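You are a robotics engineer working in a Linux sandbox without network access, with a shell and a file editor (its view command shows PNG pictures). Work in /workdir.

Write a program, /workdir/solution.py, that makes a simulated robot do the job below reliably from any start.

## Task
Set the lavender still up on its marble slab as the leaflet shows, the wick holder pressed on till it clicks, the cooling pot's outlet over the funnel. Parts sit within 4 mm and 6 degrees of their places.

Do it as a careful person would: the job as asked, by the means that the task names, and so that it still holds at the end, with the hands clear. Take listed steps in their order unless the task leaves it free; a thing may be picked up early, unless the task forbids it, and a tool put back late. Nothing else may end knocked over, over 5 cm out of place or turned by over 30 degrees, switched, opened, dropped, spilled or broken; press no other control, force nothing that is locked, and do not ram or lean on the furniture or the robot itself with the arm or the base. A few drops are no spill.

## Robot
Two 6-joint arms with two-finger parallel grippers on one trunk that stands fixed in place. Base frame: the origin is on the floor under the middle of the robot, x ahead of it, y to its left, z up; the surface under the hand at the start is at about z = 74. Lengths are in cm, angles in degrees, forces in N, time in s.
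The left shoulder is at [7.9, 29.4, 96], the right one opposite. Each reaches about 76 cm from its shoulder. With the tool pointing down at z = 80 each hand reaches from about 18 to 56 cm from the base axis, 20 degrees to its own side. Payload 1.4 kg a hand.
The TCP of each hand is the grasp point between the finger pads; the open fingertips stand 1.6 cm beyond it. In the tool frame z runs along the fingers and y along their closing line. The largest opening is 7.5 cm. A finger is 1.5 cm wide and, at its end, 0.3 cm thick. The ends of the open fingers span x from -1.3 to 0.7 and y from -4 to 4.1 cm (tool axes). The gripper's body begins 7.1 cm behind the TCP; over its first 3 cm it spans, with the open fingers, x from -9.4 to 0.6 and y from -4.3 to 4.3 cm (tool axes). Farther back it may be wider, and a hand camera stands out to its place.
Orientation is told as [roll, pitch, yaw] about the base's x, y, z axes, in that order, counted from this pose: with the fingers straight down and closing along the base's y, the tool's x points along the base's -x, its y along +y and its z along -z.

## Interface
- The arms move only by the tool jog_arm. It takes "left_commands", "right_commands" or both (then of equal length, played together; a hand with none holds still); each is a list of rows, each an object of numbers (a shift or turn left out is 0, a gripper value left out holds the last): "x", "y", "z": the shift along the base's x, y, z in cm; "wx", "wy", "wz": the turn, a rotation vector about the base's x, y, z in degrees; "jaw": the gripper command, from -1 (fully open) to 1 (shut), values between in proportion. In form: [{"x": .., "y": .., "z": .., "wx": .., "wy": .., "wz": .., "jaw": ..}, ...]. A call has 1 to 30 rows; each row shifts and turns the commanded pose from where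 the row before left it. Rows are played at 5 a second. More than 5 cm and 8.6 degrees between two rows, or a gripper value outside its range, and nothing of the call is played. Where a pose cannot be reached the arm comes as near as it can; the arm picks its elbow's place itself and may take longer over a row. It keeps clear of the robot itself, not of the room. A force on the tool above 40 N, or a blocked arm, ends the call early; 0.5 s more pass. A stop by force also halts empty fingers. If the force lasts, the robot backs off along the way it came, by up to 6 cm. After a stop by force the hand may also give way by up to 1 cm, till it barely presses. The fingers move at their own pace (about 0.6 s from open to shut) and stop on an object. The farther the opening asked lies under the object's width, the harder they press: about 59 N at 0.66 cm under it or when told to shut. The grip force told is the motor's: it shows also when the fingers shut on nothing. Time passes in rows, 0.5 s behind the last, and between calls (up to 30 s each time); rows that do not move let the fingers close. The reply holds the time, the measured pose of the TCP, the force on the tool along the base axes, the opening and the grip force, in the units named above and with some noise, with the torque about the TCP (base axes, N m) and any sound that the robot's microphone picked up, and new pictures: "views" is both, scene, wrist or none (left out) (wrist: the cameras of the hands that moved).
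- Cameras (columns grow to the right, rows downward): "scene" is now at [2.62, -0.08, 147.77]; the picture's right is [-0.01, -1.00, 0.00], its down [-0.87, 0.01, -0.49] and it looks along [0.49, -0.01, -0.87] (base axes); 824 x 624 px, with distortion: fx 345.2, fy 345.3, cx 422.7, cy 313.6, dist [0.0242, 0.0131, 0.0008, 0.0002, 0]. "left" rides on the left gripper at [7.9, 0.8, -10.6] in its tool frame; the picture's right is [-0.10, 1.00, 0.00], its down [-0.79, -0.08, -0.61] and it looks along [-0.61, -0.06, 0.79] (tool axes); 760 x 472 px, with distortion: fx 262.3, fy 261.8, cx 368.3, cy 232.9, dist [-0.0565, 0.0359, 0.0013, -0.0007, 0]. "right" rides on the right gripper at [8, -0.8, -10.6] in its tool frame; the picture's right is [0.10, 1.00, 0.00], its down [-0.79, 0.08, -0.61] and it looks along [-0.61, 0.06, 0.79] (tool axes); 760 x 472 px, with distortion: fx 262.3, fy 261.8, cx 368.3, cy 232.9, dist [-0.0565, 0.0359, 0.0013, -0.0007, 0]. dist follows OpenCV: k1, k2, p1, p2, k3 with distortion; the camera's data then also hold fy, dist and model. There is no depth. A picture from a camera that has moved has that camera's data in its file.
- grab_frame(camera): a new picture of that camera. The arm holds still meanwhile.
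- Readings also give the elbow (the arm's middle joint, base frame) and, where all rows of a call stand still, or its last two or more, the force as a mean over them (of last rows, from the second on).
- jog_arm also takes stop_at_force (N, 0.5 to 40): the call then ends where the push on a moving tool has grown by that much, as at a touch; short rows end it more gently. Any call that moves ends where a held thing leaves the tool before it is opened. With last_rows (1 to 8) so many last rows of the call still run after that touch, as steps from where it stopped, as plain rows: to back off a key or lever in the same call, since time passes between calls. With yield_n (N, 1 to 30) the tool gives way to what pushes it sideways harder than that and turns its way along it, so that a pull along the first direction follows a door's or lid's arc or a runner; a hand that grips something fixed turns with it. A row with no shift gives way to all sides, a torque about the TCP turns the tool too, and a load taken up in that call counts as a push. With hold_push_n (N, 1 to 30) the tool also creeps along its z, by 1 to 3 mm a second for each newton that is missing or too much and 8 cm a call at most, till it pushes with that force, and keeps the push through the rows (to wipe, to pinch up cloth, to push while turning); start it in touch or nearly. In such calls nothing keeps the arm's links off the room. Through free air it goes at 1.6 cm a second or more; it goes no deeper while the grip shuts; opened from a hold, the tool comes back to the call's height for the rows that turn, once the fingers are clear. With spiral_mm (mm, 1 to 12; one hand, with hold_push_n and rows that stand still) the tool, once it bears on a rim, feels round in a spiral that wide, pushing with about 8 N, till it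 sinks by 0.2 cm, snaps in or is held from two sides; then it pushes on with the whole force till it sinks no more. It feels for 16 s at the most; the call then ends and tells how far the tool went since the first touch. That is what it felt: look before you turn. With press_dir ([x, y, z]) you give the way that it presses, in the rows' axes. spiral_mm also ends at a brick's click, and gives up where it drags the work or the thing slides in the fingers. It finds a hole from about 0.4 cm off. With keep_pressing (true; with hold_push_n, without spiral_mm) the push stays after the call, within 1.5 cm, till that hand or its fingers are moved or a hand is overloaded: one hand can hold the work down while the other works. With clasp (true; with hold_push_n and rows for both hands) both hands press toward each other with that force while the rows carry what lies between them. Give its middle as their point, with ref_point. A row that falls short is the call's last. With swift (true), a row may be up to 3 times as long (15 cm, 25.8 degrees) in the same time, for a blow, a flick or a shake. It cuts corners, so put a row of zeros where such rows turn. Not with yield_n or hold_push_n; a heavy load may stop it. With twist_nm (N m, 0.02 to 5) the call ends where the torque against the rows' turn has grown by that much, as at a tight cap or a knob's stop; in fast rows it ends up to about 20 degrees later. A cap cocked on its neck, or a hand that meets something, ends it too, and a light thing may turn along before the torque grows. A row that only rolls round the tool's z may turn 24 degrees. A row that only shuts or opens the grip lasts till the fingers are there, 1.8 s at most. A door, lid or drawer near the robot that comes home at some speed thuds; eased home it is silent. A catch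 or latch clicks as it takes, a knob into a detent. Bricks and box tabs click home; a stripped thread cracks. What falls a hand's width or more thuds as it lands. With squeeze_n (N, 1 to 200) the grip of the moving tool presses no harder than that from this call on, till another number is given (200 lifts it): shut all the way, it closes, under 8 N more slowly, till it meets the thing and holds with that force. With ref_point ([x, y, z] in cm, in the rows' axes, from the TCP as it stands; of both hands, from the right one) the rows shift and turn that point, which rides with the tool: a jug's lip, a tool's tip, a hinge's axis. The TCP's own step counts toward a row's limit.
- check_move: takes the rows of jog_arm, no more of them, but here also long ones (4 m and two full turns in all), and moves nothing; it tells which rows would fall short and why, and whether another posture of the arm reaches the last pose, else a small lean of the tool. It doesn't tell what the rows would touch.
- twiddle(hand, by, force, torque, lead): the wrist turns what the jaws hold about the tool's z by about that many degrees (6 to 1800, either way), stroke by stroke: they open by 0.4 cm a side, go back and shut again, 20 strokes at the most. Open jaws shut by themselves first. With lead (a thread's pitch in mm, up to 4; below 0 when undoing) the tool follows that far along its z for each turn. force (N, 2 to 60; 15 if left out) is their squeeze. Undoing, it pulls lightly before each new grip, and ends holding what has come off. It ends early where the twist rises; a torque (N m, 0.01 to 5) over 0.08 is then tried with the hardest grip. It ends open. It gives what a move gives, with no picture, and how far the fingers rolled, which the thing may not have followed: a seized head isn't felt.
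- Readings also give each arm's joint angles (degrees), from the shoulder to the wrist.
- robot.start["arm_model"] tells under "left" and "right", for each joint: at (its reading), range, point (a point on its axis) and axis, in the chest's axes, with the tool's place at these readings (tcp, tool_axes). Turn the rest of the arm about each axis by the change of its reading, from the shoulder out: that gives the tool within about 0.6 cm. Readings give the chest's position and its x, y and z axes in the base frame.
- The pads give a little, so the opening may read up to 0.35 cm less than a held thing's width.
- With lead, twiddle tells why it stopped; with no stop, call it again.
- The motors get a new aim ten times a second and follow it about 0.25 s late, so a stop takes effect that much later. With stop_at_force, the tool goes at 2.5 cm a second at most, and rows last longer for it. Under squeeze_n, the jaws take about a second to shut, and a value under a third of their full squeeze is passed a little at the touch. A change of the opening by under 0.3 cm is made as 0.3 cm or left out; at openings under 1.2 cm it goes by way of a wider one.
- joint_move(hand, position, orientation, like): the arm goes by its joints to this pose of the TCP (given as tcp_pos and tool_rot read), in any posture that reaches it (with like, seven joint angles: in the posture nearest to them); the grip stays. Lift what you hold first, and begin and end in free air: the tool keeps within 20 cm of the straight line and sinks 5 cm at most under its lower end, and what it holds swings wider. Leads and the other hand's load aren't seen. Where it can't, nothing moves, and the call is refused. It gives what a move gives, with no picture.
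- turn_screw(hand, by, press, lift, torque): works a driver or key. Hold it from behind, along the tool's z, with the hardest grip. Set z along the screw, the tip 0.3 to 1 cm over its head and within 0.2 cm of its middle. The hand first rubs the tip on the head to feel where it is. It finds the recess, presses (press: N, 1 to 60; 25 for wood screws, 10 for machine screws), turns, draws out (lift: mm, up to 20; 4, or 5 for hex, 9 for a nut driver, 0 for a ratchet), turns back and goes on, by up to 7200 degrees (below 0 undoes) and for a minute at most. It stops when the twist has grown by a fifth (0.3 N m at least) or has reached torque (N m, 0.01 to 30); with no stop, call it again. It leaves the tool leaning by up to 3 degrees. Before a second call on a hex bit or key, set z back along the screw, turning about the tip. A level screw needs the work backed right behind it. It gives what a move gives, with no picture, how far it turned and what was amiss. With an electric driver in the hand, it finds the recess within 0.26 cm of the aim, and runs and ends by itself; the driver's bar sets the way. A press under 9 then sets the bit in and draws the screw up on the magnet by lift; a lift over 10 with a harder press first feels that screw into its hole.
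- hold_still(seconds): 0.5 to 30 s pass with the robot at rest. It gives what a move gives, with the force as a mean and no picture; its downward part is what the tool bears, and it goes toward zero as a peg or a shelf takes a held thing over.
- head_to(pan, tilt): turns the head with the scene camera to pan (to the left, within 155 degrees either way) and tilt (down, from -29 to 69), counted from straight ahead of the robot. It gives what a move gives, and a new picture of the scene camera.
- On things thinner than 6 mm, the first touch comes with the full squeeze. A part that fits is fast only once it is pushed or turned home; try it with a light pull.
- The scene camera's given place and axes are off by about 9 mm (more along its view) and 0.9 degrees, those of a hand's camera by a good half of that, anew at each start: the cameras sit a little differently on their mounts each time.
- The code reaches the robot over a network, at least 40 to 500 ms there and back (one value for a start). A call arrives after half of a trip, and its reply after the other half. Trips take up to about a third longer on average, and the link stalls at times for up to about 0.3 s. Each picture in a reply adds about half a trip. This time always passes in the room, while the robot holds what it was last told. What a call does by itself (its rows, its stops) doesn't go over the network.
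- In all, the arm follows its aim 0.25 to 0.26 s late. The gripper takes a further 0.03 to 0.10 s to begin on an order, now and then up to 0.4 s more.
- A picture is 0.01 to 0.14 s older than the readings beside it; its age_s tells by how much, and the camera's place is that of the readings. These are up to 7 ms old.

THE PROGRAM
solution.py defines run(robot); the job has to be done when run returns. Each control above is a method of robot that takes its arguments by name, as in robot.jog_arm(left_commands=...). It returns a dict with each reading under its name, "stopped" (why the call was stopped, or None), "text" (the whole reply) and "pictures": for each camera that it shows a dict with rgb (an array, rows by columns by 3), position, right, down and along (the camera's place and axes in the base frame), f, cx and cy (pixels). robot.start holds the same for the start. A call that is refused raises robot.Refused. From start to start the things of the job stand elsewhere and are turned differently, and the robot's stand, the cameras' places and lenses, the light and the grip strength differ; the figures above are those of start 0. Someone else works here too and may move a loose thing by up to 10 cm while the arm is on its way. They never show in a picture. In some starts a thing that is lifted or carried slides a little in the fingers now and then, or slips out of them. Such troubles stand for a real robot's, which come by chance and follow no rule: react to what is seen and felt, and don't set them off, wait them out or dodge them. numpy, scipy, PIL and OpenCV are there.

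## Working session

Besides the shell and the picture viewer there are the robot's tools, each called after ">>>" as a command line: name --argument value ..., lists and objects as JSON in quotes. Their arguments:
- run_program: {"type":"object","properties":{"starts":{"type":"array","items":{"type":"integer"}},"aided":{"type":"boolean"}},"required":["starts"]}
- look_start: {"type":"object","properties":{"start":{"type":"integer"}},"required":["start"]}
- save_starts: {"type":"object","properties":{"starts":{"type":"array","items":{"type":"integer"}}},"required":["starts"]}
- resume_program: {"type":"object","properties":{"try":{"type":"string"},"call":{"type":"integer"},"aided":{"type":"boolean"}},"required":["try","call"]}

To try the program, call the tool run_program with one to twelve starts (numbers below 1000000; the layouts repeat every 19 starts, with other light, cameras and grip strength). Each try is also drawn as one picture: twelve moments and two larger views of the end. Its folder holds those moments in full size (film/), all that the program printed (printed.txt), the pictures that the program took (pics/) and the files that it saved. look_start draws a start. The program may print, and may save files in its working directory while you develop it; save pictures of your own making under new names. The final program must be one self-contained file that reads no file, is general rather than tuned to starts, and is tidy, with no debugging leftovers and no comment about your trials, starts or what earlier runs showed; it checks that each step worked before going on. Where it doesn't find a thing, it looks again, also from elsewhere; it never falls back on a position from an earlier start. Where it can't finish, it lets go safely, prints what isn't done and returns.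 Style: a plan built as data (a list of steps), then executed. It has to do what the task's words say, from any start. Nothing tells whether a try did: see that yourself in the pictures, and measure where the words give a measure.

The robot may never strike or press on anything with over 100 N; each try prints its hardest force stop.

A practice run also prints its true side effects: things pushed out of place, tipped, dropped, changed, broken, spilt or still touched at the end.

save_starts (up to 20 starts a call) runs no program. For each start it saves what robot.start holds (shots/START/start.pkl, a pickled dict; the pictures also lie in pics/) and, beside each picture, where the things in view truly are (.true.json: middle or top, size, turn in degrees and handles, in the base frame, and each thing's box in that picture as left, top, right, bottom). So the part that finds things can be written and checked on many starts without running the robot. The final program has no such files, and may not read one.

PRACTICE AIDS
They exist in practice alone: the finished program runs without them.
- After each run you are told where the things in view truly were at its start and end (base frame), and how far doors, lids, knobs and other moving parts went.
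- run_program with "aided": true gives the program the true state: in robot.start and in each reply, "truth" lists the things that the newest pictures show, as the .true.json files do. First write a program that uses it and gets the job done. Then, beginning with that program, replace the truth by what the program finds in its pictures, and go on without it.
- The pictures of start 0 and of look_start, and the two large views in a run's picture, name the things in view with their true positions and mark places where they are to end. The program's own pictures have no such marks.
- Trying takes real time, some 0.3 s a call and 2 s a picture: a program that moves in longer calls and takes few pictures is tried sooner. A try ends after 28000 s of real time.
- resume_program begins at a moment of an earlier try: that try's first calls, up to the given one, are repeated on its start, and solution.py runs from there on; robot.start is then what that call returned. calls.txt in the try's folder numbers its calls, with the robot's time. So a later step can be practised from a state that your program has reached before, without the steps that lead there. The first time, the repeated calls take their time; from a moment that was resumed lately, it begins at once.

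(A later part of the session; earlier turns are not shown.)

```bash
cd /workdir/dev; cat src/80_job.py
```

```text
# ------------------------------------------------------------------------------------ the job

# Tool poses from which the left hand surveys its side of the table: x, y, z, azimuth, pitch.
VANTAGES = [(38, 26, 101, -20, 10), (49, 40, 97, 35, 30), (43, 6, 99, -55, 35), (33, 22, 95, 25, -10)]
# The spaces that the arms keep out of as long as the slab or the leaflet has not been seen.
UNSEEN = {"slab": Part("table", [Block("table", (26, -60, TABLE), (90, 60, TABLE + 13))]),
          "leaflet": Part("table", [Block("table", (60, -45, TABLE), (90, 45, TABLE + 30))])}
# How far from the middle of its seat a part is lowered, try after try.
SEEKING = [(0, 0, 0), (0, 0, 0), (0.25, 0, 0), (-0.25, 0, 0), (0, 0.25, 0), (0, -0.25, 0)]
SHOVED = spreads((1.0, 1.0, 0), 0)
SETTLED = spreads(0.3, (5, 5, 2))
PATIENCE = 8


class Job:
    """Works through the plan with both arms, one at a time."""

    def __init__(self, robot):
        self.robot, self.scene, self.random = robot, Scene(), np.random.default_rng(0)
        self.arms = {hand: Arm(robot, self.scene, hand) for hand in SIDES}
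        self.done, self.doubtful, self.fallen, self.transfer = [], set(), {}, None

    # Moving about.

    def held(self, arm):
        return next((name for name in self.scene.things if self.scene.carriers[name] == arm.hand), None)

    def room(self, arm, opening):
        held = self.held(arm)
        load = apply(self.scene.frames[held], KIT[held].skin) if held else np.zeros((0, 3))
        things = self.scene.placed(held) + [(UNSEEN[name], np.eye(4)) for name in self.scene.missing if name in UNSEEN]
        return Room(self.scene, arm.hand, things, opening, load, self.arms[OTHER[arm.hand]].joints)

    def go(self, arm, posture, opening=None, look=False):
        """Takes an arm, with what it holds, to a posture along a free route."""
        if not self.held(arm):
            arm.catch_up()
        route = self.room(arm, max(arm.opening, opening or 0)).route(arm.joints, posture, self.random)
        arm.travel(*route, opening=opening, look=look)

    def park(self, arm):
        if abs(arm.joints - PARKED[arm.hand]).max() > 4:
            self.go(arm, PARKED[arm.hand])

    # Looking.

    def is_gone(self, name, found):
        """Whether a thing that ought to be in plain view is not there."""
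        return found.outline.share > 0.6 and found.quality < 0.15 and self.scene.presence(name, found) < 0.2

    def lose(self, name, touched=False):
        """Forgets where a part is. One that was touched may have fallen, and then been taken for standing or lying."""
        if name in self.fallen:
            self.fallen[name] = -0.5 if lean(self.scene.frame(name)) > 20 else 0.25
        elif touched:
            self.fallen[name] = -0.15
        for each in ("pipe", "pipe rest") if name in ("pipe", "pipe rest") else (name,):
            if each == name or not (self.scene.carriers[each] or each in self.built):
                self.scene.lose(each)

    @property
    def built(self):
        return {name for step in self.done for name in (step.part, step.onto)}

    def study(self, arm, name, mishap=None):
        """Learns from the picture that came with the arm's last move; returns the named part's fit."""
        camera = arm.hand + " camera"
        fits = self.scene.see(self.scene.view(camera, arm.reply["pictures"][arm.hand]), camera, name, mishap)
        for other in fits.keys() - self.built - {name}:
            if self.is_gone(other, fits[other]):
                self.lose(other)
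        return fits.get(name)

    def sight(self, arm, name, mishap=None, touched=False):
        """Studies the last picture, which has to show the named part unless that is hidden."""
        found = self.study(arm, name, mishap)
        if found and found.quality < 0.2:
            self.lose(name, touched)
            raise Trouble(f"the {name} is not where it should be")

    def watch(self, arm, tilt=2.5):
        """Studies the last picture for how the held part lies in the fingers."""
        name, step = self.held(arm), self.transfer.step
        if not self.grips(arm):
            raise Trouble(f"the {name} has slipped out")
        self.scene.doubt(name, self.scene.slip(name, 0.1, 0.035, 0.5, 0.3))
        self.study(arm, name, self.scene.slip(name, 0.5, (0.2, 0.1, 0.2), 9, tilt))
        if step.onto in self.scene.missing:
            raise Trouble(f"the {step.onto} has been moved")

    def search(self, camera, picture):
        """Looks all over a picture for the missing parts."""
        scene, view = self.scene, self.scene.view(camera, picture)
        if scene.missing:
            known = {name: scene.frame(name) for name in scene.things}
            for name, frame in survey(view, scene.missing, known, self.fallen).items():
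                scene.add(name, frame)
        return scene.see(view, camera)

    def search_from_head(self):
        for arm in self.arms.values():
            self.park(arm)
        picture = self.robot.head_to(pan=0, tilt=57)["pictures"]["scene"]
        if "head" not in self.scene.frames:
            self.scene.put("head", View(picture).eye, spreads((0.7, 0.7, 0.9), 0.7))
        return self.search("head", picture)

    def tour(self, arm):
        """Takes a hand to each of its free vantages, and yields the pictures that it takes there."""
        side = SIDES[arm.hand]
        self.park(self.arms[OTHER[arm.hand]])
        for x, y, z, azimuth, pitch in VANTAGES:
            with suppress(Trouble):
                posture = arm.posture(pose((x, y * side, z), aim(float(azimuth * side), float(pitch))))
                if self.room(arm, WIDEST).gaps(posture[None])[1].min() > TRAVEL_GAP:
                    self.go(arm, posture, WIDEST, look=True)
                    yield arm.reply["pictures"][arm.hand]

    def find(self, needed):
        """Looks for the missing parts with the head, and then for the needed ones with the hands."""
        def lacking():
            return needed & {*self.scene.missing, *(name for name, plain in self.scene.unsure.items() if plain < 0.12)}

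        if set(self.scene.missing) - {"leaflet"}:
            self.search_from_head()
        self.fallen = dict.fromkeys(needed.intersection(self.scene.missing), -0.15) | self.fallen
        for arm in self.arms.values():
            pictures = self.tour(arm)
            while lacking() and (picture := next(pictures, None)):
                self.search(arm.hand + " camera", picture)
        for name in needed.intersection(self.scene.missing):
            raise Trouble(f"the {name} is nowhere to be seen")

    def get_to_know(self):
        """Finds the parts, and the errors of each arm from how the table looks to its camera."""
        for arm in self.arms.values():
            self.scene.see_fingers(arm.hand, self.robot.start["pictures"][arm.hand])
        self.search_from_head()
        for arm in self.arms.values():
            for picture in self.tour(arm):
                self.scene.see_fingers(arm.hand, picture)
                self.search(arm.hand + " camera", picture)

    # Taking and giving.

    def grips(self, arm):
        return arm.opening > self.transfer.grip.width / 2.5

    def pick(self, arm):
        """Lines the open hand up with the part by sight, grips it and lifts it."""
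        transfer, scene = self.transfer, self.scene
        name, grip = transfer.step.part, transfer.grip
        part, planned = KIT[name], scene.frame(name)

        def tool(lift):
            return raised(scene.frame(name) @ transfer.tool, lift)

        self.park(self.arms[OTHER[arm.hand]])
        self.go(arm, arm.posture(tool(transfer.rise)), grip.opening, look=True)
        scene.doubt(name, SHOVED)
        self.sight(arm, name)
        cramped = np.isinf(self.room(arm, grip.opening).awkwardness(tool(0)[None], (0, 1.5, transfer.rise), care=0.1))
        if cramped.any() or norm(apply(scene.frame(name), part.skin) - apply(planned, part.skin)).max() > 1.2:
            raise Trouble(f"the {name} stands elsewhere than it seemed")
        arm.glide(tool(transfer.rise - 1), tool(0.7), look=True)
        self.sight(arm, name, SHOVED)
        arm.glide(tool(0), stride=0.5)
        arm.trim(tool(0), PAD, np.array([1, 1.2, 0.8, 3, 3, 3]), 0.17, tries=3)
        arm.set_opening(0, squeeze_n=grip.squeeze)
        if not (self.grips(arm) and -0.5 < arm.opening - grip.width < 0.35):
            self.lose(name, touched=True)
            raise Trouble(f"the fingers did not close on the {name} as they should")
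        scene.hand_over(name, arm.hand)
        scene.unsure.pop(name, None)
        self.fallen.pop(name, None)
        self.doubtful.discard(name)
        scene.doubt(name, scene.slip(name, 0, (0.1, 0.2, 0.1), 0.8, 0.8))
        arm.bear(part.weight, apply(scene.frames[name], part.middle)[0], doubt=0.25)
        arm.glide(raised(arm.tool, 1.2), raised(arm.tool, transfer.rise), look=True)
        self.watch(arm, tilt=6)

    def carry(self, arm):
        """Takes the held part to above its seat; if it has shifted in the fingers on the way, plans anew."""
        step = self.transfer.step
        for _ in range(3):
            landing = Landing(arm, self.transfer)
            if np.isinf(landing.cost):
                raise Trouble(f"the {step.part} hangs so that it can't be put in its place")
            planned = landing.tool(0)
            self.go(arm, arm.posture(landing.tool(step.approach)), look=True)
            self.watch(arm)
            if norm(motion_between(planned, landing.tool(0)) * (1, 1, 1, 15, 15, 15)) < 1.3:
                break
        return landing

    def lower(self, arm, landing):
        """Lines the held part up just above its seat and lowers it; tells whether it went in."""
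        step = landing.step
        arm.glide(landing.tool(step.approach - 0.7), landing.tool(step.depth + 0.6), look=True)
        arm.bear(arm.load, arm.load_point)
        self.watch(arm)
        landing.trim(step.depth + 0.35, 0.11, 4)
        for lift in np.arange(step.depth - 0.9, 0.8, -2.0):
            arm.glide(landing.tool(lift), stride=0.5)
            if landing.height > lift + 0.5:
                return False
            landing.trim(lift, 0.15, 2)
        arm.glide(landing.tool(0), stride=0.5, look=True)
        self.watch(arm)
        if step.clicks:
            return self.press(arm, landing)
        if landing.height > 0.15:
            arm.glide(landing.tool(-0.2), stride=0.5)
        return landing.height < np.clip(0.45 * step.depth, 0.28, 0.6)

    def press(self, arm, landing):
        """Presses the held part down, ever harder, till it clicks; then takes the push back."""
        resting, home, load = arm.joints, raised(arm.tool, -landing.height), arm.load
        with suppress(Trouble):
            for force in (8, 13, 17, 21, 25, 29, 33, 37):
                if not arm.clicked:
                    arm.push(resting, force, self.scene.frames[landing.name][:3, 3])
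        arm.bear(load)
        arm.follow(np.array([arm.posture(home) if arm.clicked else resting] * 2))
        return arm.clicked

    def place(self, arm):
        """Puts the held part into its seat, lets it go and looks at it.

        Where it doesn't go in, the seat's own part may sit askew, so that step is done over.
        """
        landing = self.carry(arm)
        for aside in SEEKING:
            landing.aside = aside
            if self.lower(arm, landing):
                break
            arm.glide(raised(arm.tool, landing.step.approach - 0.7 - landing.height))
        else:
            if self.done and self.done[-1].part == landing.step.onto:
                self.doubtful.add(self.done.pop().part)
            raise Trouble(f"the {landing.name} does not go into its seat")
        self.release(arm)
        self.sight(arm, landing.name, SETTLED, touched=True)

    def release(self, arm):
        """Lets the held part rest in its seat, opens and draws the hand up."""
        scene, step = self.scene, self.transfer.step
        scene.hand_over(step.part, None)
        scene.doubt(step.part, spreads((0.1, 0.1, 0.15), (2, 2, 0.5 * bool(KIT[step.part].period))))
        goal = seat(scene, step)
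        yaw, play = heading((goal if step.also else scene.frame(step.part))[:3, 0]), 0.15 if step.onto else 5
        scene.tie(step.part, step.onto, standing(goal[:3, 3], yaw),
                  spreads((play, play, 0.05), (0.5, 0.5, 0.7 if step.also else 10)))
        if arm.load > 0.5:
            arm.push(arm.joints, 0, arm.load_point)
        arm.bear(0)
        arm.set_opening(self.transfer.grip.opening)
        arm.glide(raised(arm.tool, self.transfer.rise), look=True)

    # Mishaps.

    def withdraw(self, arm):
        """Opens an empty hand, or one that can't help letting go, and lifts it as far as it easily goes."""
        if self.held(arm):
            self.lose(self.held(arm), touched=True)
        arm.bear(0)
        arm.set_opening(max(arm.opening, self.transfer.grip.opening))
        lifts = [raised(arm.tool, lift) for lift in (11, 8, 5, 3, 1.5)]
        for tool in islice((tool for tool in lifts if joint_room(self.scene.posture(arm.hand, tool)) > 2), 1):
            arm.glide(tool)

    def set_down(self, arm):
        """Puts the held part on a free place, from where it can be gripped anew."""
        stops = islice(stopovers(self.scene, self.held(arm), self.random), 30)
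        landings = [Landing(arm, replace(self.transfer, step=stop)) for stop in stops]
        if not landings:
            raise Trouble(f"there is no room for the {self.held(arm)}")
        self.transfer = min(landings, key=lambda landing: landing.cost).transfer
        arm.glide(raised(arm.tool, 1.5))
        self.place(arm)

    def recover(self):
        """Leaves the working hand empty and in free air."""
        arm = self.arms[self.transfer.hand]
        if not (self.held(arm) and self.grips(arm)):
            self.withdraw(arm)
        elif self.transfer.step.clicks and arm.clicked:
            self.release(arm)
        else:
            self.set_down(arm)
        self.transfer = None

    def leave(self):
        """Puts down what is still held, if need be just where it is, and takes the hands away."""
        with suppress(Trouble):
            if self.transfer:
                self.recover()
        for arm in self.arms.values():
            with suppress(Trouble):
                if self.held(arm):
                    gap = apply(self.scene.frame(self.held(arm)), KIT[self.held(arm)].skin)[:, 2].min() - TABLE
                    with suppress(Trouble):
                        arm.jog([{"z": -gap / 20}] * 20, stop_at_force=15)
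                    arm.catch_up()
                    self.withdraw(arm)
                self.park(arm)

    # The plan.

    def is_done(self, step):
        """Whether a part has clicked home or, for the others, sits upright in the middle of its seat."""
        if step.clicks:
            return any(arm.clicked for arm in self.arms.values())
        if {step.part, step.onto} - set(self.scene.things) or self.scene.carriers[step.part] or step.part in self.doubtful:
            return False
        frame, goal, part = self.scene.frame(step.part), seat(self.scene, step), KIT[step.part]
        turn = wrapped(heading(frame[:3, 0]) - heading(goal[:3, 0]), part.period or 1)
        off = apply(frame, part.feet) - apply(goal, part.feet)
        return norm(off[:, :2]).max() < 0.38 and abs(off[:, 2]).max() < 0.35 and max(lean(frame), abs(turn)) < 4.5

    def attempt(self, step):
        """Takes the part of a step to its seat or a stopover, from wherever it is by now."""
        if self.transfer:
            self.recover()
        if not self.is_done(step):
            self.find({step.part, step.onto})
            self.transfer = next_transfer(self.scene, step, self.random)
            self.pick(self.arms[self.transfer.hand])
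            self.place(self.arms[self.transfer.hand])
            self.transfer = None
        if self.is_done(step):
            self.done.append(step)
            for arm in self.arms.values():
                arm.clicked = False

    def carry_out(self, plan):
        """Does the steps in their order, and goes on to the next only when one is seen to be done."""
        attempts = Counter()
        while len(self.done) < len(plan):
            step = plan[len(self.done)]
            attempts[step] += 1
            if attempts[step] > PATIENCE:
                raise Trouble(f"the {step.part} does not get to its place")
            try:
                self.attempt(step)
            except Trouble as trouble:
                print(f"Trouble with the {step.part}: {trouble}.")

    def inspect(self):
        """Takes a last look at the whole still, and strikes off the steps whose parts are gone."""
        fits = self.search_from_head()
        self.done = [step for step in self.done if not (step.part in fits and self.is_gone(step.part, fits[step.part]))]


def run(robot):
    job = Job(robot)
    try:
        job.get_to_know()
        job.carry_out(PLAN)
        job.inspect()
    except (Trouble, robot.Refused, np.linalg.LinAlgError) as trouble:
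        print(f"Stopped: {trouble}.")
        job.leave()
    undone = [f"{step.part} onto {step.onto}" for step in PLAN if step not in job.done]
    print("Not done: " + ", ".join(undone) + "." if undone else "The still is set up.")
```

```bash
cd /workdir/dev; cat src/10_geometry.py src/20_arm.py src/30_kit.py
```

```text
"""Sets the lavender still up on its marble slab, step by step as the leaflet shows.

The head camera finds the parts by colour and outline. The hand cameras then fit the edges of
the parts' shapes; a Kalman filter turns these fits into the poses of the parts and into the
errors of the arms and cameras. Every part is gripped, carried along a checked route, lined up
with its seat by sight, set down and looked at again before the next one is begun.

Lengths are in cm. Poses are 4 x 4 matrices, joint angles are in degrees.
"""
from collections import Counter
from contextlib import suppress
from dataclasses import dataclass, replace
from functools import cache, cached_property
from itertools import islice, product

import cv2
import numpy as np
from numpy.lib.stride_tricks import sliding_window_view
from scipy.linalg import block_diag
from scipy.ndimage import gaussian_filter1d, map_coordinates
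from scipy.optimize import linear_sum_assignment
from scipy.sparse.csgraph import dijkstra
from scipy.spatial.transform import Rotation

TABLE = 74.0
UP = np.array([0.0, 0.0, 1.0])


class Trouble(Exception):
    """An action did not work; the step may be tried again."""


# ------------------------------------------------------------------------------ rigid motions

def norm(v):
    return np.sqrt(np.sum(np.square(v), axis=-1))


def unit(v):
    return v / (norm(v)[..., None] + 1e-12)


def skew(v):
    return np.array([[0, -v[2], v[1]], [v[2], 0, -v[0]], [-v[1], v[0], 0]], float)


def rotation(vector):
    return cv2.Rodrigues(np.asarray(vector, float))[0]


def rotation_vector(matrix):
    return Rotation.from_matrix(matrix).as_rotvec()


def pose(at=(0, 0, 0), axes=np.eye(3)):
    at = np.asarray(at, float)
    result = np.zeros(np.broadcast_shapes(at.shape[:-1], axes.shape[:-2]) + (4, 4))
    result[..., :3, :3], result[..., :3, 3], result[..., 3, 3] = axes, at, 1
    return result


def about(axis, degrees):
    """Rotation matrices about one axis, for one angle or many."""
    angle, k = np.radians(degrees)[..., None, None], skew(axis)
    return np.eye(3) + np.sin(angle) * k + (1 - np.cos(angle)) * (k @ k)


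def standing(at, yaw=0.0):
    return pose(at, about(UP, yaw))


def raised(frames, height):
    result = frames + np.zeros(np.shape(height) + (4, 4))
    result[..., 2, 3] += height
    return result


def apply(frame, points):
    return points @ np.swapaxes(frame[..., :3, :3], -1, -2) + frame[..., None, :3, 3]


def local(frame, points):
    return (points - frame[:3, 3]) @ frame[:3, :3]


def nudged(frame, motion):
    """The frame shifted by motion[:3] and turned by motion[3:] about its own origin."""
    return pose(frame[:3, 3] + motion[:3], rotation(motion[3:]) @ frame[:3, :3])


def motion_between(start, end):
    return np.r_[end[:3, 3] - start[:3, 3], rotation_vector(end[:3, :3] @ start[:3, :3].T)]


def carried(lever):
    """Maps the small motion of a point of a rigid body to that of a point a lever further."""
    result = np.eye(6)
    result[:3, 3:] = -skew(lever)
    return result


def heading(vector):
    return np.degrees(np.arctan2(vector[..., 1], vector[..., 0]))


def lean(frame):
    return np.degrees(np.arccos(np.clip(frame[..., 2, 2], -1, 1)))


def wrapped(angle, period=360.0):
    return (angle + period / 2) % period - period / 2


# ------------------------------------------------------------------------------------- shapes

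AT_FOOT = 0.3
GRAZING = 0.7


class Lathe:
    """A body of revolution. Its profile runs anticlockwise through (r, z) or (r, z, weight).

    The weight tells how well the crease at that corner shows in pictures; unless it is given,
    only sharp corners show. Outlines always show, but shadows blur them at the foot.
    """
    CELL, BORDER = 0.1, 11.0

    def __init__(self, paint, profile, frame=np.eye(4), clarity=1.0):
        self.paint, self.frame, self.clarity = paint, frame, clarity
        self.rz = np.array([corner[:2] for corner in profile], float)
        self.run = np.diff(self.rz, axis=0)
        self.normal = unit(self.run[:, ::-1] * [1, -1])
        around = np.vstack([self.normal[-1], self.normal, self.normal[0]])
        sharp = np.sum(around[:-1] * around[1:], axis=1) < 0.5
        self.crease = np.array([c[2] if len(c) > 2 else s for c, s in zip(profile, sharp)], float)
        self.floor = self.rz[:, 1].min() - self.BORDER
        self.field = None

    def edges(self, eye, gap):
        """Points, directions and weights of the creases and outlines that face the eye."""
        reach, azimuth = np.hypot(eye[0], eye[1]), np.arctan2(eye[1], eye[0])
        level = np.sum(self.normal * (self.rz[:-1] - [0, eye[2]]), axis=1)
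        rows = [np.zeros((0, 7))]
        for i, (r, z) in enumerate(self.rz[:-1]):
            if r > 0 and self.crease[i] >= 0:
                count = max(12, int(2 * np.pi * r / gap))
                a = (np.arange(count) + 0.5) * 2 * np.pi / count
                before, after = (self.normal[j, 0] * reach * np.cos(a) > level[j] for j in (i - 1, i))
                weight = ((before ^ after) + (before & after) * self.crease[i]) * (1 if z else AT_FOOT)
                cos, sin = np.cos(a + azimuth), np.sin(a + azimuth)
                rows.append(np.c_[r * cos, r * sin, z + 0 * a, -sin, cos, 0 * a, weight])
            if abs(level[i]) < self.normal[i, 0] * reach:
                count = max(1, round(norm(self.run[i]) / gap))
                rs, zs = (self.rz[i] + (np.arange(count)[:, None] + 0.5) / count * self.run[i]).T
                dr, dz = unit(self.run[i])
                for a in azimuth + np.array([1, -1]) * np.arccos(level[i] / (self.normal[i, 0] * reach)):
                    tail = np.tile([dr * np.cos(a), dr * np.sin(a), dz, GRAZING], (count, 1))
                    rows.append(np.c_[rs * np.cos(a), rs * np.sin(a), zs, tail])
        return np.vstack(rows)

    def hides(self, points, eye):
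        ray, length = unit(eye - points), norm(eye - points)[:, None]
        rise = np.where(abs(self.run[:, 1]) < 1e-4, 1e-4, self.run[:, 1])
        slope = self.run[:, 0] / rise
        r0, r1 = self.rz[:-1, 0] + slope * (points[:, 2:] - self.rz[:-1, 1]), slope * ray[:, 2:]
        a = np.sum(ray[:, :2] ** 2, axis=1)[:, None] - r1 * r1 + 1e-12
        b = np.sum(points[:, :2] * ray[:, :2], axis=1)[:, None] - r0 * r1
        square = b * b - a * (np.sum(points[:, :2] ** 2, axis=1)[:, None] - r0 * r0)
        hit = np.zeros(len(points), bool)
        for sign in (1, -1):
            t = (sign * np.sqrt(np.maximum(square, 0)) - b) / a
            share = (points[:, 2:] + t * ray[:, 2:] - self.rz[:-1, 1]) / rise
            hit |= ((square > 1e-7) & (t > 0.06) & (t < length) & (share >= 0) & (share <= 1)).any(1)
        return hit

    def distance(self, points):
        if self.field is None:
            corners = (self.rz - [0, self.floor]) / self.CELL
            inside = np.zeros(np.ceil(corners.max(0) + self.BORDER / self.CELL).astype(int)[::-1], np.uint8)
            cv2.fillPoly(inside, [np.round(corners * 16).astype(np.int32)], 1, shift=4)
            self.field = self.CELL * (cv2.distanceTransform(1 - inside, cv2.DIST_L2, 0)
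                                      - cv2.distanceTransform(inside, cv2.DIST_L2, 0))
        cells = np.array([points[:, 2] - self.floor, norm(points[:, :2])]) / self.CELL
        return map_coordinates(self.field, cells, order=1, mode="nearest")

    def skin(self, gap):
        """Points spread over the surface."""
        rows = []
        for corner, run in zip(self.rz, self.run):
            count = int(norm(run) / gap) + 1
            for r, z in corner + (np.arange(count)[:, None] + 0.5) / count * run:
                a = np.linspace(0, 2 * np.pi, int(2 * np.pi * r / gap) + 3, endpoint=False) + 7 * z
                rows.append(np.c_[r * np.cos(a), r * np.sin(a), z + 0 * a])
        return np.vstack(rows)


def rod(paint, start, end, radius):
    run = np.subtract(end, start, dtype=float)
    axis = np.cross(UP, run)
    frame = pose(start, rotation(unit(axis + [1e-9, 0, 0]) * np.arctan2(norm(axis), run[2])))
    return Lathe(paint, [(0, 0), (radius, 0, -1), (radius, norm(run), -1), (0, norm(run))], frame)


def tube(paint, bends, radius):
    return [rod(paint, (a[0], 0, a[1]), (b[0], 0, b[1]), radius) for a, b in zip(bends, bends[1:])]


def ring(paint, inner, outer, low, high, x=0.0, crease=1.0, clarity=1.0):
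    corners = [(inner, low), (outer, low), (outer, high), (inner, high), (inner, low)]
    return Lathe(paint, [(r, z, crease) for r, z in corners], pose((x, 0, 0)), clarity)


class Block:
    """A box between two corners."""

    def __init__(self, paint, low, high, frame=np.eye(4), crease=1.0, clarity=1.0):
        self.paint, self.frame, self.crease, self.clarity = paint, frame, crease, clarity
        self.low, self.high = np.array(low, float), np.array(high, float)

    def edges(self, eye, gap):
        rows = []
        faces = ((self.low, eye < self.low), (self.high, eye > self.high))
        for axis, (first, first_shows), (second, second_shows) in product(range(3), faces, faces):
            start, direction = self.low.copy(), np.eye(3)[axis]
            start[axis - 1], start[axis - 2] = first[axis - 1], second[axis - 2]
            length = (self.high - self.low)[axis]
            count = int(length / gap) + 1
            points = start + (np.arange(count)[:, None] + 0.5) / count * length * direction
            weight = (0, 1, self.crease)[int(first_shows[axis - 1]) + int(second_shows[axis - 2])]
            rows.append(np.c_[points, np.tile(np.r_[direction, weight * (1 if start[2] else AT_FOOT)], (count, 1))])
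        return np.vstack(rows)

    def hides(self, points, eye):
        ray = eye - points + 1e-9
        a, b = (self.low + 0.02 - points) / ray, (self.high - 0.02 - points) / ray
        enter, leave = np.minimum(a, b).max(1), np.maximum(a, b).min(1)
        return (enter < leave) & (leave > 0) & (enter < 1)

    def distance(self, points):
        beyond = np.maximum(self.low - points, points - self.high)
        return norm(np.maximum(beyond, 0)) + np.minimum(beyond.max(1), 0)

    def skin(self, gap):
        ticks = [np.linspace(a, b, int((b - a) / gap) + 2) for a, b in zip(self.low, self.high)]
        points = np.array(list(product(*ticks)))
        return points[self.distance(points) > -1e-6]


class Part:
    """A rigid thing made of shapes, with the ways in which it may be gripped.

    Its origin lies under its upright axis. Turning it about that axis by `period` degrees
    changes nothing; 0 stands for a round part. It is found by its `paint` around the point
    `mark`, and it goes into its seat by its `feet`. Its `tip` is the point that shows its yaw.
    Its `weight` is in N. If it falls over, it comes to lie at a tilt of `topples` degrees.
    """

    def __init__(self, paint, shapes, grips=(), weight=0.0, period=0, feet=((0, 0, 0),), mark=None, tip=None,
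                 topples=None):
        self.paint, self.shapes, self.grips, self.weight, self.period = paint, shapes, grips, weight, period
        self.feet, self.tip, self.topples = np.array(feet, float), tip, topples
        self.skin = np.vstack([apply(shape.frame, shape.skin(1.5)) for shape in shapes])
        self.height = self.skin[:, 2].max()
        self.middle = (self.skin.min(0) + self.skin.max(0)) / 2
        self.radius = norm(self.skin - self.middle).max()
        self.mark = self.middle if mark is None else np.array(mark, float)

    def resting(self, tilt=0.0):
        """Its pose on a level top at the origin, with its mark right above that."""
        axes = about((0, 1, 0), tilt)
        lowest = min(apply(pose(axes=axes) @ shape.frame, shape.skin(0.15))[:, 2].min() for shape in self.shapes) if tilt else 0
        return pose(np.r_[-(axes @ self.mark)[:2], -lowest], axes)

    def edges(self, eye, gap):
        rows = []
        for shape in self.shapes:
            found = shape.edges(local(shape.frame, eye), gap)
            rows.append(np.c_[apply(shape.frame, found[:, :3]), found[:, 3:6] @ shape.frame[:3, :3].T,
                              found[:, 6] * shape.clarity])
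        rows = np.vstack(rows)
        rows = rows[rows[:, 6] > 0.01]
        return rows[~self.hides(rows[:, :3], eye)]

    def hides(self, points, eye):
        return np.any([s.hides(local(s.frame, points), local(s.frame, eye)) for s in self.shapes], axis=0)

    def distance(self, points):
        return np.min([s.distance(local(s.frame, points)) for s in self.shapes], axis=0)


# ---------------------------------------------------------------------------------- arm model

SIDES = {"left": 1, "right": -1}
JOINT_LOW = np.array([-143, -83, 25, -84, 8, -113])
JOINT_HIGH = np.array([168, 113, 165, 84, 172, 113])
STRAIGHT_AHEAD = np.array([0, 0, 90, 0, 90, 0])
POINTING_DOWN = np.diag([-1.0, 1.0, -1.0])
WIDEST = 7.5
PAD = np.array([-0.2, 0, 0.9])
FINGERTIP = np.array([(0.7, 0, 1.85), (-0.55, 0, 1.85)])
MOUNTS = {"left": pose((7.95, 0.78, -10.59), rotation((-0.4964, -0.5471, 1.6018))),
          "right": pose((7.97, -0.76, -10.58), rotation((-0.5333, -0.4837, 1.4157)))}
# One finger's outline as its camera sees it: x, y outward from the pad, z in the tool frame.
FINGER = np.array([(-4.8, 0.02, -4.2), (-1.6, 0, 0.47), (-0.52, 0, 1.58), (0.48, 0, 1.56),
                   (0.57, 0.21, 1.49), (0.6, 0.68, -1.24), (0.58, 1.89, -4.07)])


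def aim(azimuth, pitch):
    """Tool axes with a level closing line, leaning by pitch from straight down toward azimuth."""
    return about(UP, azimuth) @ about((0, -1, 0), pitch) @ POINTING_DOWN


def finger_spheres():
    rows = []
    for z in (1.65, 1.05, 0.3, -0.5, -1.4, -2.4, -3.5, -4.7, -6.0):
        radius = np.interp(z, (-6.0, -4.1, -1.3, 1.5), (1.5, 1.05, 0.42, 0.17))
        front, back = 0.7 - radius, np.interp(z, (-6.5, 0.4, 1.6), (-8.3, -1.5, -0.4)) + radius
        count = int((front - back) / max(0.6, 1.5 * radius)) + 2
        rows += [(x, radius, z, radius) for x in np.linspace(front, back, count)]
    return np.array(rows)


class Linkage:
    """The nominal kinematics of one arm, and spheres that fill its links."""

    def __init__(self, hand):
        self.side = side = SIDES[hand]
        self.base = np.array([6, 30 * side, 96.0])
        self.pivots = self.base + [(0, 0, 0), (2, 0, 0), (2, 0, 26.4), (26.5, 0, 32.4), (33.9, 0, 32.4), (33.9, 0, 32.4)]
        self.axes = np.array([(0, 0, -side), (0, 1, 0), (0, 1, 0), (0, 1, 0), (0, 0, side), (-side, 0, 0)], float)
        self.tip = pose(self.base + (50.53, 0, 28), np.array([[0, 0, 1], [0, 1, 0], [-1, 0, 0.0]]))
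        self.limbs = [(1, [(2, 0, z, 5) for z in (8, 14, 20)] + [(2, 0, 26.4, 6.5)]),
                      (2, [(x, 0, 32.4, 4.2) for x in (4, 9, 14, 18, 22, 26.5)]),
                      (3, [(33.9, 0, 39.4, 4.7), (30, 0, 36, 3)]),
                      (4, [(33.9, 0, 32.4, 4.0)])]
        camera = apply(MOUNTS[hand], np.array(list(product((-0.5, 0.5), (-0.5, 0.5), (-1.55, -0.55)))))
        stalk = np.linspace(camera.mean(0), (-2, 0, -13.5), 8)[1:]
        body = [(x, y, -8.4, 1.9) for x in (-1, -4.4, -7.8) for y in (-2.9, 0, 2.9)]
        self.hand = np.array(body + [(-4.4, 0, -11, 3.4), (-4.4, 0, -13.8, 3.4)]
                             + [(*point, 0.62) for point in np.vstack([camera, stalk])])
        self.finger = finger_spheres()
        self.limb_count = sum(len(rows) for _, rows in self.limbs)

    def frames(self, joints):
        """How each link has moved from the straight-ahead posture."""
        result, frame = [], np.eye(4)
        for pivot, axis, angle in zip(self.pivots, self.axes, np.moveaxis(joints - STRAIGHT_AHEAD, -1, 0)):
            turn = about(axis, angle)
            frame = frame @ pose(pivot - turn @ pivot, turn)
            result.append(frame)
        return result

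    def tool(self, joints):
        return self.frames(joints)[-1] @ self.tip

    def jacobian(self, joints, point):
        """The motion of a point that rides with the tool, for each degree of each joint."""
        frames = np.array(self.frames(joints))
        axes = np.einsum("jab,jb->ja", frames[:, :3, :3], self.axes)
        pivots = apply(frames, self.pivots[:, None])[:, 0]
        return np.radians(np.c_[np.cross(axes, point - pivots), axes].T)

    def weight_moments(self, joints):
        """The torque of the arm's own weight on each joint, in N m."""
        frames = self.frames(joints)
        links = ((1, (2, 0, 13), 14), (2, (14, 0, 30), 10), (3, (32, 0, 35), 4.5), (4, (34, 0, 32), 4), (5, (42, 0, 31.5), 7))
        return sum(-weight / 100 * np.degrees(self.jacobian(joints, apply(frames[k], self.base + at)[0])[2])
                   * (np.arange(6) <= k) for k, at, weight in links)

    def solve(self, tools):
        """The joint angles for tool poses; NaN where they are out of reach."""
        x, z = tools[..., :3, 0], tools[..., :3, 2]
        wrist = tools[..., :3, 3] - 16.63 * z - 4.4 * x - self.base
        azimuth = heading(wrist)
        axes = about(UP, -azimuth) @ tools[..., :3, :3]
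        swing = np.degrees(np.arcsin(np.clip(axes[..., 1, 2], -1, 1)))
        dip = np.arctan2(-axes[..., 2, 2], axes[..., 0, 2])
        rest = about(UP, -swing) @ about((0, 1, 0), -np.degrees(dip)) @ axes
        roll = np.degrees(np.arctan2(rest[..., 1, 0], -rest[..., 2, 0]))
        out, up = norm(wrist[..., :2]) - 2 - 7.4 * np.cos(dip), wrist[..., 2] + 7.4 * np.sin(dip)
        upper, lower = 26.4, np.hypot(24.5, 6)
        cosine = (out ** 2 + up ** 2 - upper ** 2 - lower ** 2) / (2 * upper * lower)
        bend = np.arccos(np.where(abs(cosine) <= 1, cosine, np.nan))
        shoulder = np.degrees(np.arctan2(out, up) - np.arctan2(lower * np.sin(bend), upper + lower * np.cos(bend)))
        elbow = np.degrees(bend + np.arctan2(6, 24.5))
        return np.stack([-self.side * azimuth, shoulder, elbow, np.degrees(dip) - shoulder - elbow + 90,
                         90 + self.side * swing, -self.side * roll], axis=-1)

    def spheres(self, joints, opening, load=np.zeros((0, 3))):
        """Centres and radii: first the fingers, then a load given in the tool frame, hand, arm."""
        frames = self.frames(joints)
        finger = self.finger + [0, opening / 2, 0, 0]
        riding = np.vstack([finger, finger * [1, -1, 1, 1], np.c_[load, np.zeros(len(load))], self.hand])
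        groups = [(frames[-1] @ self.tip, riding)]
        groups += [(frames[link], np.array(rows) + np.r_[self.base, 0]) for link, rows in self.limbs]
        return (np.concatenate([apply(frame, rows[:, :3]) for frame, rows in groups], axis=-2),
                np.concatenate([rows[:, 3] for _, rows in groups]))


def joint_room(joints):
    """Degrees left to the nearest joint limit; negative where a pose is out of reach."""
    return np.nan_to_num(np.minimum(joints - JOINT_LOW, JOINT_HIGH - joints).min(-1), nan=-1)


LINKAGES = {hand: Linkage(hand) for hand in SIDES}




# ------------------------------------------------------------------------------------ the kit

AZIMUTHS = np.arange(0, 360, 5.0)
PITCHES = np.array([-30, -15, 0, 15, 25, 35, 42, 47, 50, 52, 54, 56, 58, 59.5, 61, 65, 70, 75.0])


@dataclass(frozen=True)
class Grip:
    """A grip across an upright band: its width, and how far down the fingertips reach.

    A pinch on a wall lies `beside` the part's axis by the wall's radius. A `meagre` grip
    catches only the top of the band with the pads' ends; it serves where no other can be reached.
    """
    width: float
    tips: float
    beside: float = 0.0
    squeeze: float = 60.0
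    steepest: float = 75.0
    meagre: bool = False

    @property
    def opening(self):
        return min(self.width + 2.0, WIDEST)

    @cached_property
    def tools(self):
        """Tool poses in the part's frame, a row for each pitch and a column for each azimuth."""
        axes = aim(*np.meshgrid(AZIMUTHS, PITCHES[PITCHES <= self.steepest]))
        pad = PAD + (0, 0, 0.35 * self.meagre)
        height = self.tips - (axes[..., 2, :] @ (FINGERTIP - pad).T).min(-1)
        return pose(height[..., None] * UP + axes @ ((0, self.beside, 0) - pad), axes)


def wall_grips(width, tips, radius):
    return [Grip(width, tips, side * radius, steepest=50) for side in (1, -1)]


KIT = {
    "slab": Part("white", [
        Block("white", (-15.49, -6.78, 0), (15.49, 6.78, 1.33), crease=0.6),
        ring("brass", 2.42, 3.58, 1.33, 2, x=-9.3, crease=0.6),
        ring("brass", 3.0, 3.21, 1.33, 2, x=4.21, crease=0.6),
        ring("brass", 2.32, 2.5, 1.33, 2, x=11.44, crease=0.6),
    ], period=360),
    "burner": Part("brass", [
        Lathe("brass", [(0, 0), (2.03, 0), (2.2, 0.18), (2.2, 2.07, 1), (1.76, 2.4), (0.6, 2.4, 0.5),
                        (0.6, 3.08), (0.48, 3.2, 0.4), (0, 3.2)]),
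    ], [Grip(4.4, 1.0), Grip(4.4, 1.3, meagre=True)], weight=0.7, topples=90),
    "wick holder": Part("grey", [
        Lathe("steel", [(0, 0), (1.05, 0), (1.05, 1.3), (0, 1.3)]),
        ring("grey", 0, 1.05, 1.28, 1.3, clarity=0),
        Lathe("white", [(0, 1.3), (0.33, 1.3, 0.3), (0.33, 1.9), (0, 1.9)]),
    ], [Grip(2.1, 0.2), Grip(2.1, 0.55, meagre=True)], weight=0.1, topples=90),
    "trivet": Part("black", [
        *(ring("black", 3.85, 4.25, low, low + 0.97, crease=0.15) for low in (0, 4.83)),
        *(Block("black", (3.88, -0.68, 0.97), (4.17, 0.68, 4.83), standing((0, 0, 0), yaw), crease=0)
          for yaw in (45, 135, 225, 315)),
    ], wall_grips(0.5, 4.1, 4.03), weight=1.5, period=90),
    "boiler": Part("copper", [
        Lathe("copper", [(0, 0), (3.6, 0), (3.6, 0.72, 0), (4.45, 0.72, 0), (4.94, 1.98), (4.94, 3.13),
                         (4.21, 4.59), (2.9, 5.58, 1), (2.9, 7.4), (2.65, 7.4, 1), (2.56, 7.1),
                         (2.56, 0.7, 0), (0, 0.7)]),
    ], [Grip(5.85, 5.8)], weight=2.3),
    "column": Part("copper", [
        Lathe("copper", [(1.87, 0, 0), (2.31, 0), (2.31, 1.2, 0), (2.88, 1.2), (2.88, 5.72), (2.64, 5.72, 1),
                         (2.56, 5.4), (2.56, 1.45, 0), (1.87, 1.45, 0), (1.87, 0, 0)]),
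    ], [Grip(5.8, 3.4)], weight=0.7, topples=90),
    "sieve": Part("purple", [
        Lathe("steel", [(0, 0), (2.4, 0), (2.4, 2.8), (0.3, 2.8, 0), (0.3, 4.6, 0), (0.65, 4.6), (0.65, 6), (0, 6)]),
        ring("purple", 0.4, 2.1, 2.8, 2.9, clarity=0),
    ], [Grip(1.3, 4.4)], weight=0.4, topples=90),
    "dome": Part("copper", [
        Lathe("copper", [(0, 0), (2.3, 0), (2.3, 1, 0), (2.88, 1, 0), (3.39, 1.84), (3.39, 2.79),
                         (2.53, 3.91), (1.14, 4.98, 1), (1.14, 6.6), (0.83, 6.6, 0.3), (0.69, 6.4, 1),
                         (0.69, 5, 0), (0, 5)]),
    ], [Grip(2.32, 5.1)], weight=1.0),
    "flask": Part("blue", [
        Lathe("blue", [(0, 0), (1.9, 0), (2.1, 0.24), (2.1, 2.37, 0.7), (0.91, 3.46, 0.3), (0.93, 5), (0.7, 5, 0.5),
                       (0.59, 4.83), (0.59, 3, 0), (0, 3)]),
    ], [Grip(2.0, 3.55, squeeze=22)], weight=0.5, topples=90),
    "funnel": Part("white", [
        Lathe("white", [(0, 0), (0.4, 0), (0.54, 0.22), (0.54, 0.9), (1.8, 2.1, 1), (1.8, 2.92),
                        (1.48, 2.92), (1.48, 2.13, 0.5), (0.15, 1.1), (0, 1.1)]),
    ], [Grip(3.6, 1.4, squeeze=22), Grip(3.6, 2.0, squeeze=22, meagre=True)], weight=0.1, topples=56),
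    "pedestal": Part("walnut", [
        Lathe("walnut", [(0, 0), (2.66, 0), (2.79, 0.18), (2.79, 0.93, 0.7), (1.57, 2.16, 0.3), (1.57, 4.39),
                         (2.79, 5.59, 1), (2.79, 7), (2.23, 7, 0.3), (2.07, 6.8, 0.7), (2.07, 6.41, 0.5), (0, 6.41)]),
    ], [Grip(5.6, 5.1)], weight=0.95, topples=90),
    "pot": Part("copper", [
        Lathe("copper", [(0, 0), (1.9, 0), (1.9, 0.6, 0), (3.42, 0.6), (3.42, 7.2), (3.53, 7.53), (3.2, 7.53, 1),
                         (3.13, 7.2), (3.13, 0.9, 0), (0, 0.9)]),
        *tube("brass", [(3.3, 1.96), (6.9, 1.74), (7.2, 1.45), (7.2, 1)], 0.28),
    ], wall_grips(0.45, 5.4, 3.27), weight=1.3, period=360, mark=(0, 0, 3.8), tip=(6, 0, 2.2)),
    "coil": Part("copper", [
        Lathe("brass", [(0, 0), (3, 0), (3, 0.28, 0.5), (0, 0.28)]),
        ring("copper", 1.6, 2.45, 0.28, 6.2, clarity=0),
        rod("brass", (0, 0, 6.2), (0, 0, 8.42), 0.48),
        Lathe("brass", [(0, 8.42), (1.14, 8.42), (1.14, 10.5), (0.83, 10.5, 0.3), (0.69, 10.3, 1),
                        (0.69, 9, 0), (0, 9)]),
    ], [Grip(2.3, 8.35)], weight=1.1, topples=95),
    "pipe": Part("copper", [
        Lathe("brass", [(0, 4.7), (0.45, 4.7), (0.57, 4.9), (0.57, 5.88, 0), (1.03, 5.88, 0.3), (1.03, 6.26),
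                        (0.77, 6.26, 0), (0.77, 9.48), (0.48, 9.48, 0.5), (0.48, 8.2, 0), (0, 8.2)]),
        Lathe("brass", [(0, 0), (0.45, 0), (0.57, 0.2), (0.57, 1.18, 0), (1.03, 1.18, 0.3), (1.03, 1.7), (0, 1.7)],
              pose((13.52, 0, 0))),
        *tube("copper", [(0.3, 7.16), (4.54, 7.87), (10.32, 6.19), (13.08, 4.68), (13.54, 3.8), (13.52, 1.7)], 0.55),
    ], [Grip(1.6, 6.7), Grip(1.6, 7.95)], weight=1.0, period=360, feet=[(0, 0, 4.7), (13.52, 0, 0)], tip=(14.2, 0, 3)),
    "thermometer": Part("white", [
        Lathe("steel", [(0, 0), (0.16, 0), (0.27, 0.2), (0.27, 1.2, 0), (1.49, 1.2), (1.48, 2.3), (0, 2.3)]),
        ring("white", 0, 1.4, 2.29, 2.31, clarity=0),
    ], [Grip(3.05, 0.7, squeeze=22), Grip(3.05, 1.45, squeeze=22, meagre=True)], weight=0.25, topples=42),
    "pipe rest": Part("wood", [
        Block("wood", (-2.25, -7.02, 0), (15.78, 2.0, 1.76), crease=0.5),
        Lathe("wood", [(0, 1.76), (1.27, 1.76, 0), (1.27, 6.48), (0, 6.48)]),
    ], period=360, mark=(6.75, -2.5, 1.76)),
    "leaflet": Part("white", [
        Block("white", (-21, 0, 0.1), (21, 0.3, 30.6), pose(axes=about((1, 0, 0), -29.0))),
        Block("card", (-17, 10, 0), (17, 19.3, 14), clarity=0),
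    ], period=360, mark=(0, 3, 5)),
}


@dataclass(frozen=True)
class Step:
    """Puts a part on its seat, a point in the frame of what it stands on, `depth` deep in it.

    On its way down it has to come `over` things of that height. A part with a second foot
    has that `also` in another part. `turn` is its yaw against the slab, the pipe rest or, on
    the bare table, the robot.
    """
    part: str
    onto: str
    seat: tuple
    depth: float
    over: float = 0.0
    clicks: bool = False
    also: str = ""
    turn: float = 0.0

    @property
    def approach(self):
        """The height above the seat from which the part goes straight down."""
        return max(self.depth, self.over) + 2.0


PLAN = [
    Step("burner", "slab", (-9.3, 0, 1.36), 0.64),
    Step("wick holder", "burner", (0, 0, 2.4), 0.8, clicks=True),
    Step("trivet", "slab", (-9.3, 0, 1.36), 0.64, over=4.3),
    Step("boiler", "trivet", (0, 0, 5.06), 0.74),
    Step("column", "boiler", (0, 0, 6.17), 1.2),
    Step("sieve", "column", (0, 0, 1.48), 4.25),
    Step("dome", "column", (0, 0, 4.72), 1.0, over=2.8),
    Step("flask", "slab", (11.44, 0, 1.36), 0.64),
    Step("funnel", "flask", (0, 0, 3.82), 1.18),
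    Step("pedestal", "slab", (4.21, 0, 1.36), 0.64),
    Step("pot", "pedestal", (0, 0, 6.41), 0.6),
    Step("coil", "pot", (0, 0, 0.92), 6.6),
    Step("pipe", "dome", (0, 0, 0.7), 1.2, also="coil"),
    Step("thermometer", "pipe", (0, 0, 8.33), 1.15),
]
PIPE_AT_REST = Step("pipe", "pipe rest", (0, 0, 0.6), 1.2)
PIPE_TURNS = (0, 20, -40, 40, -60, 60, -90, 90, 120, -120)
```

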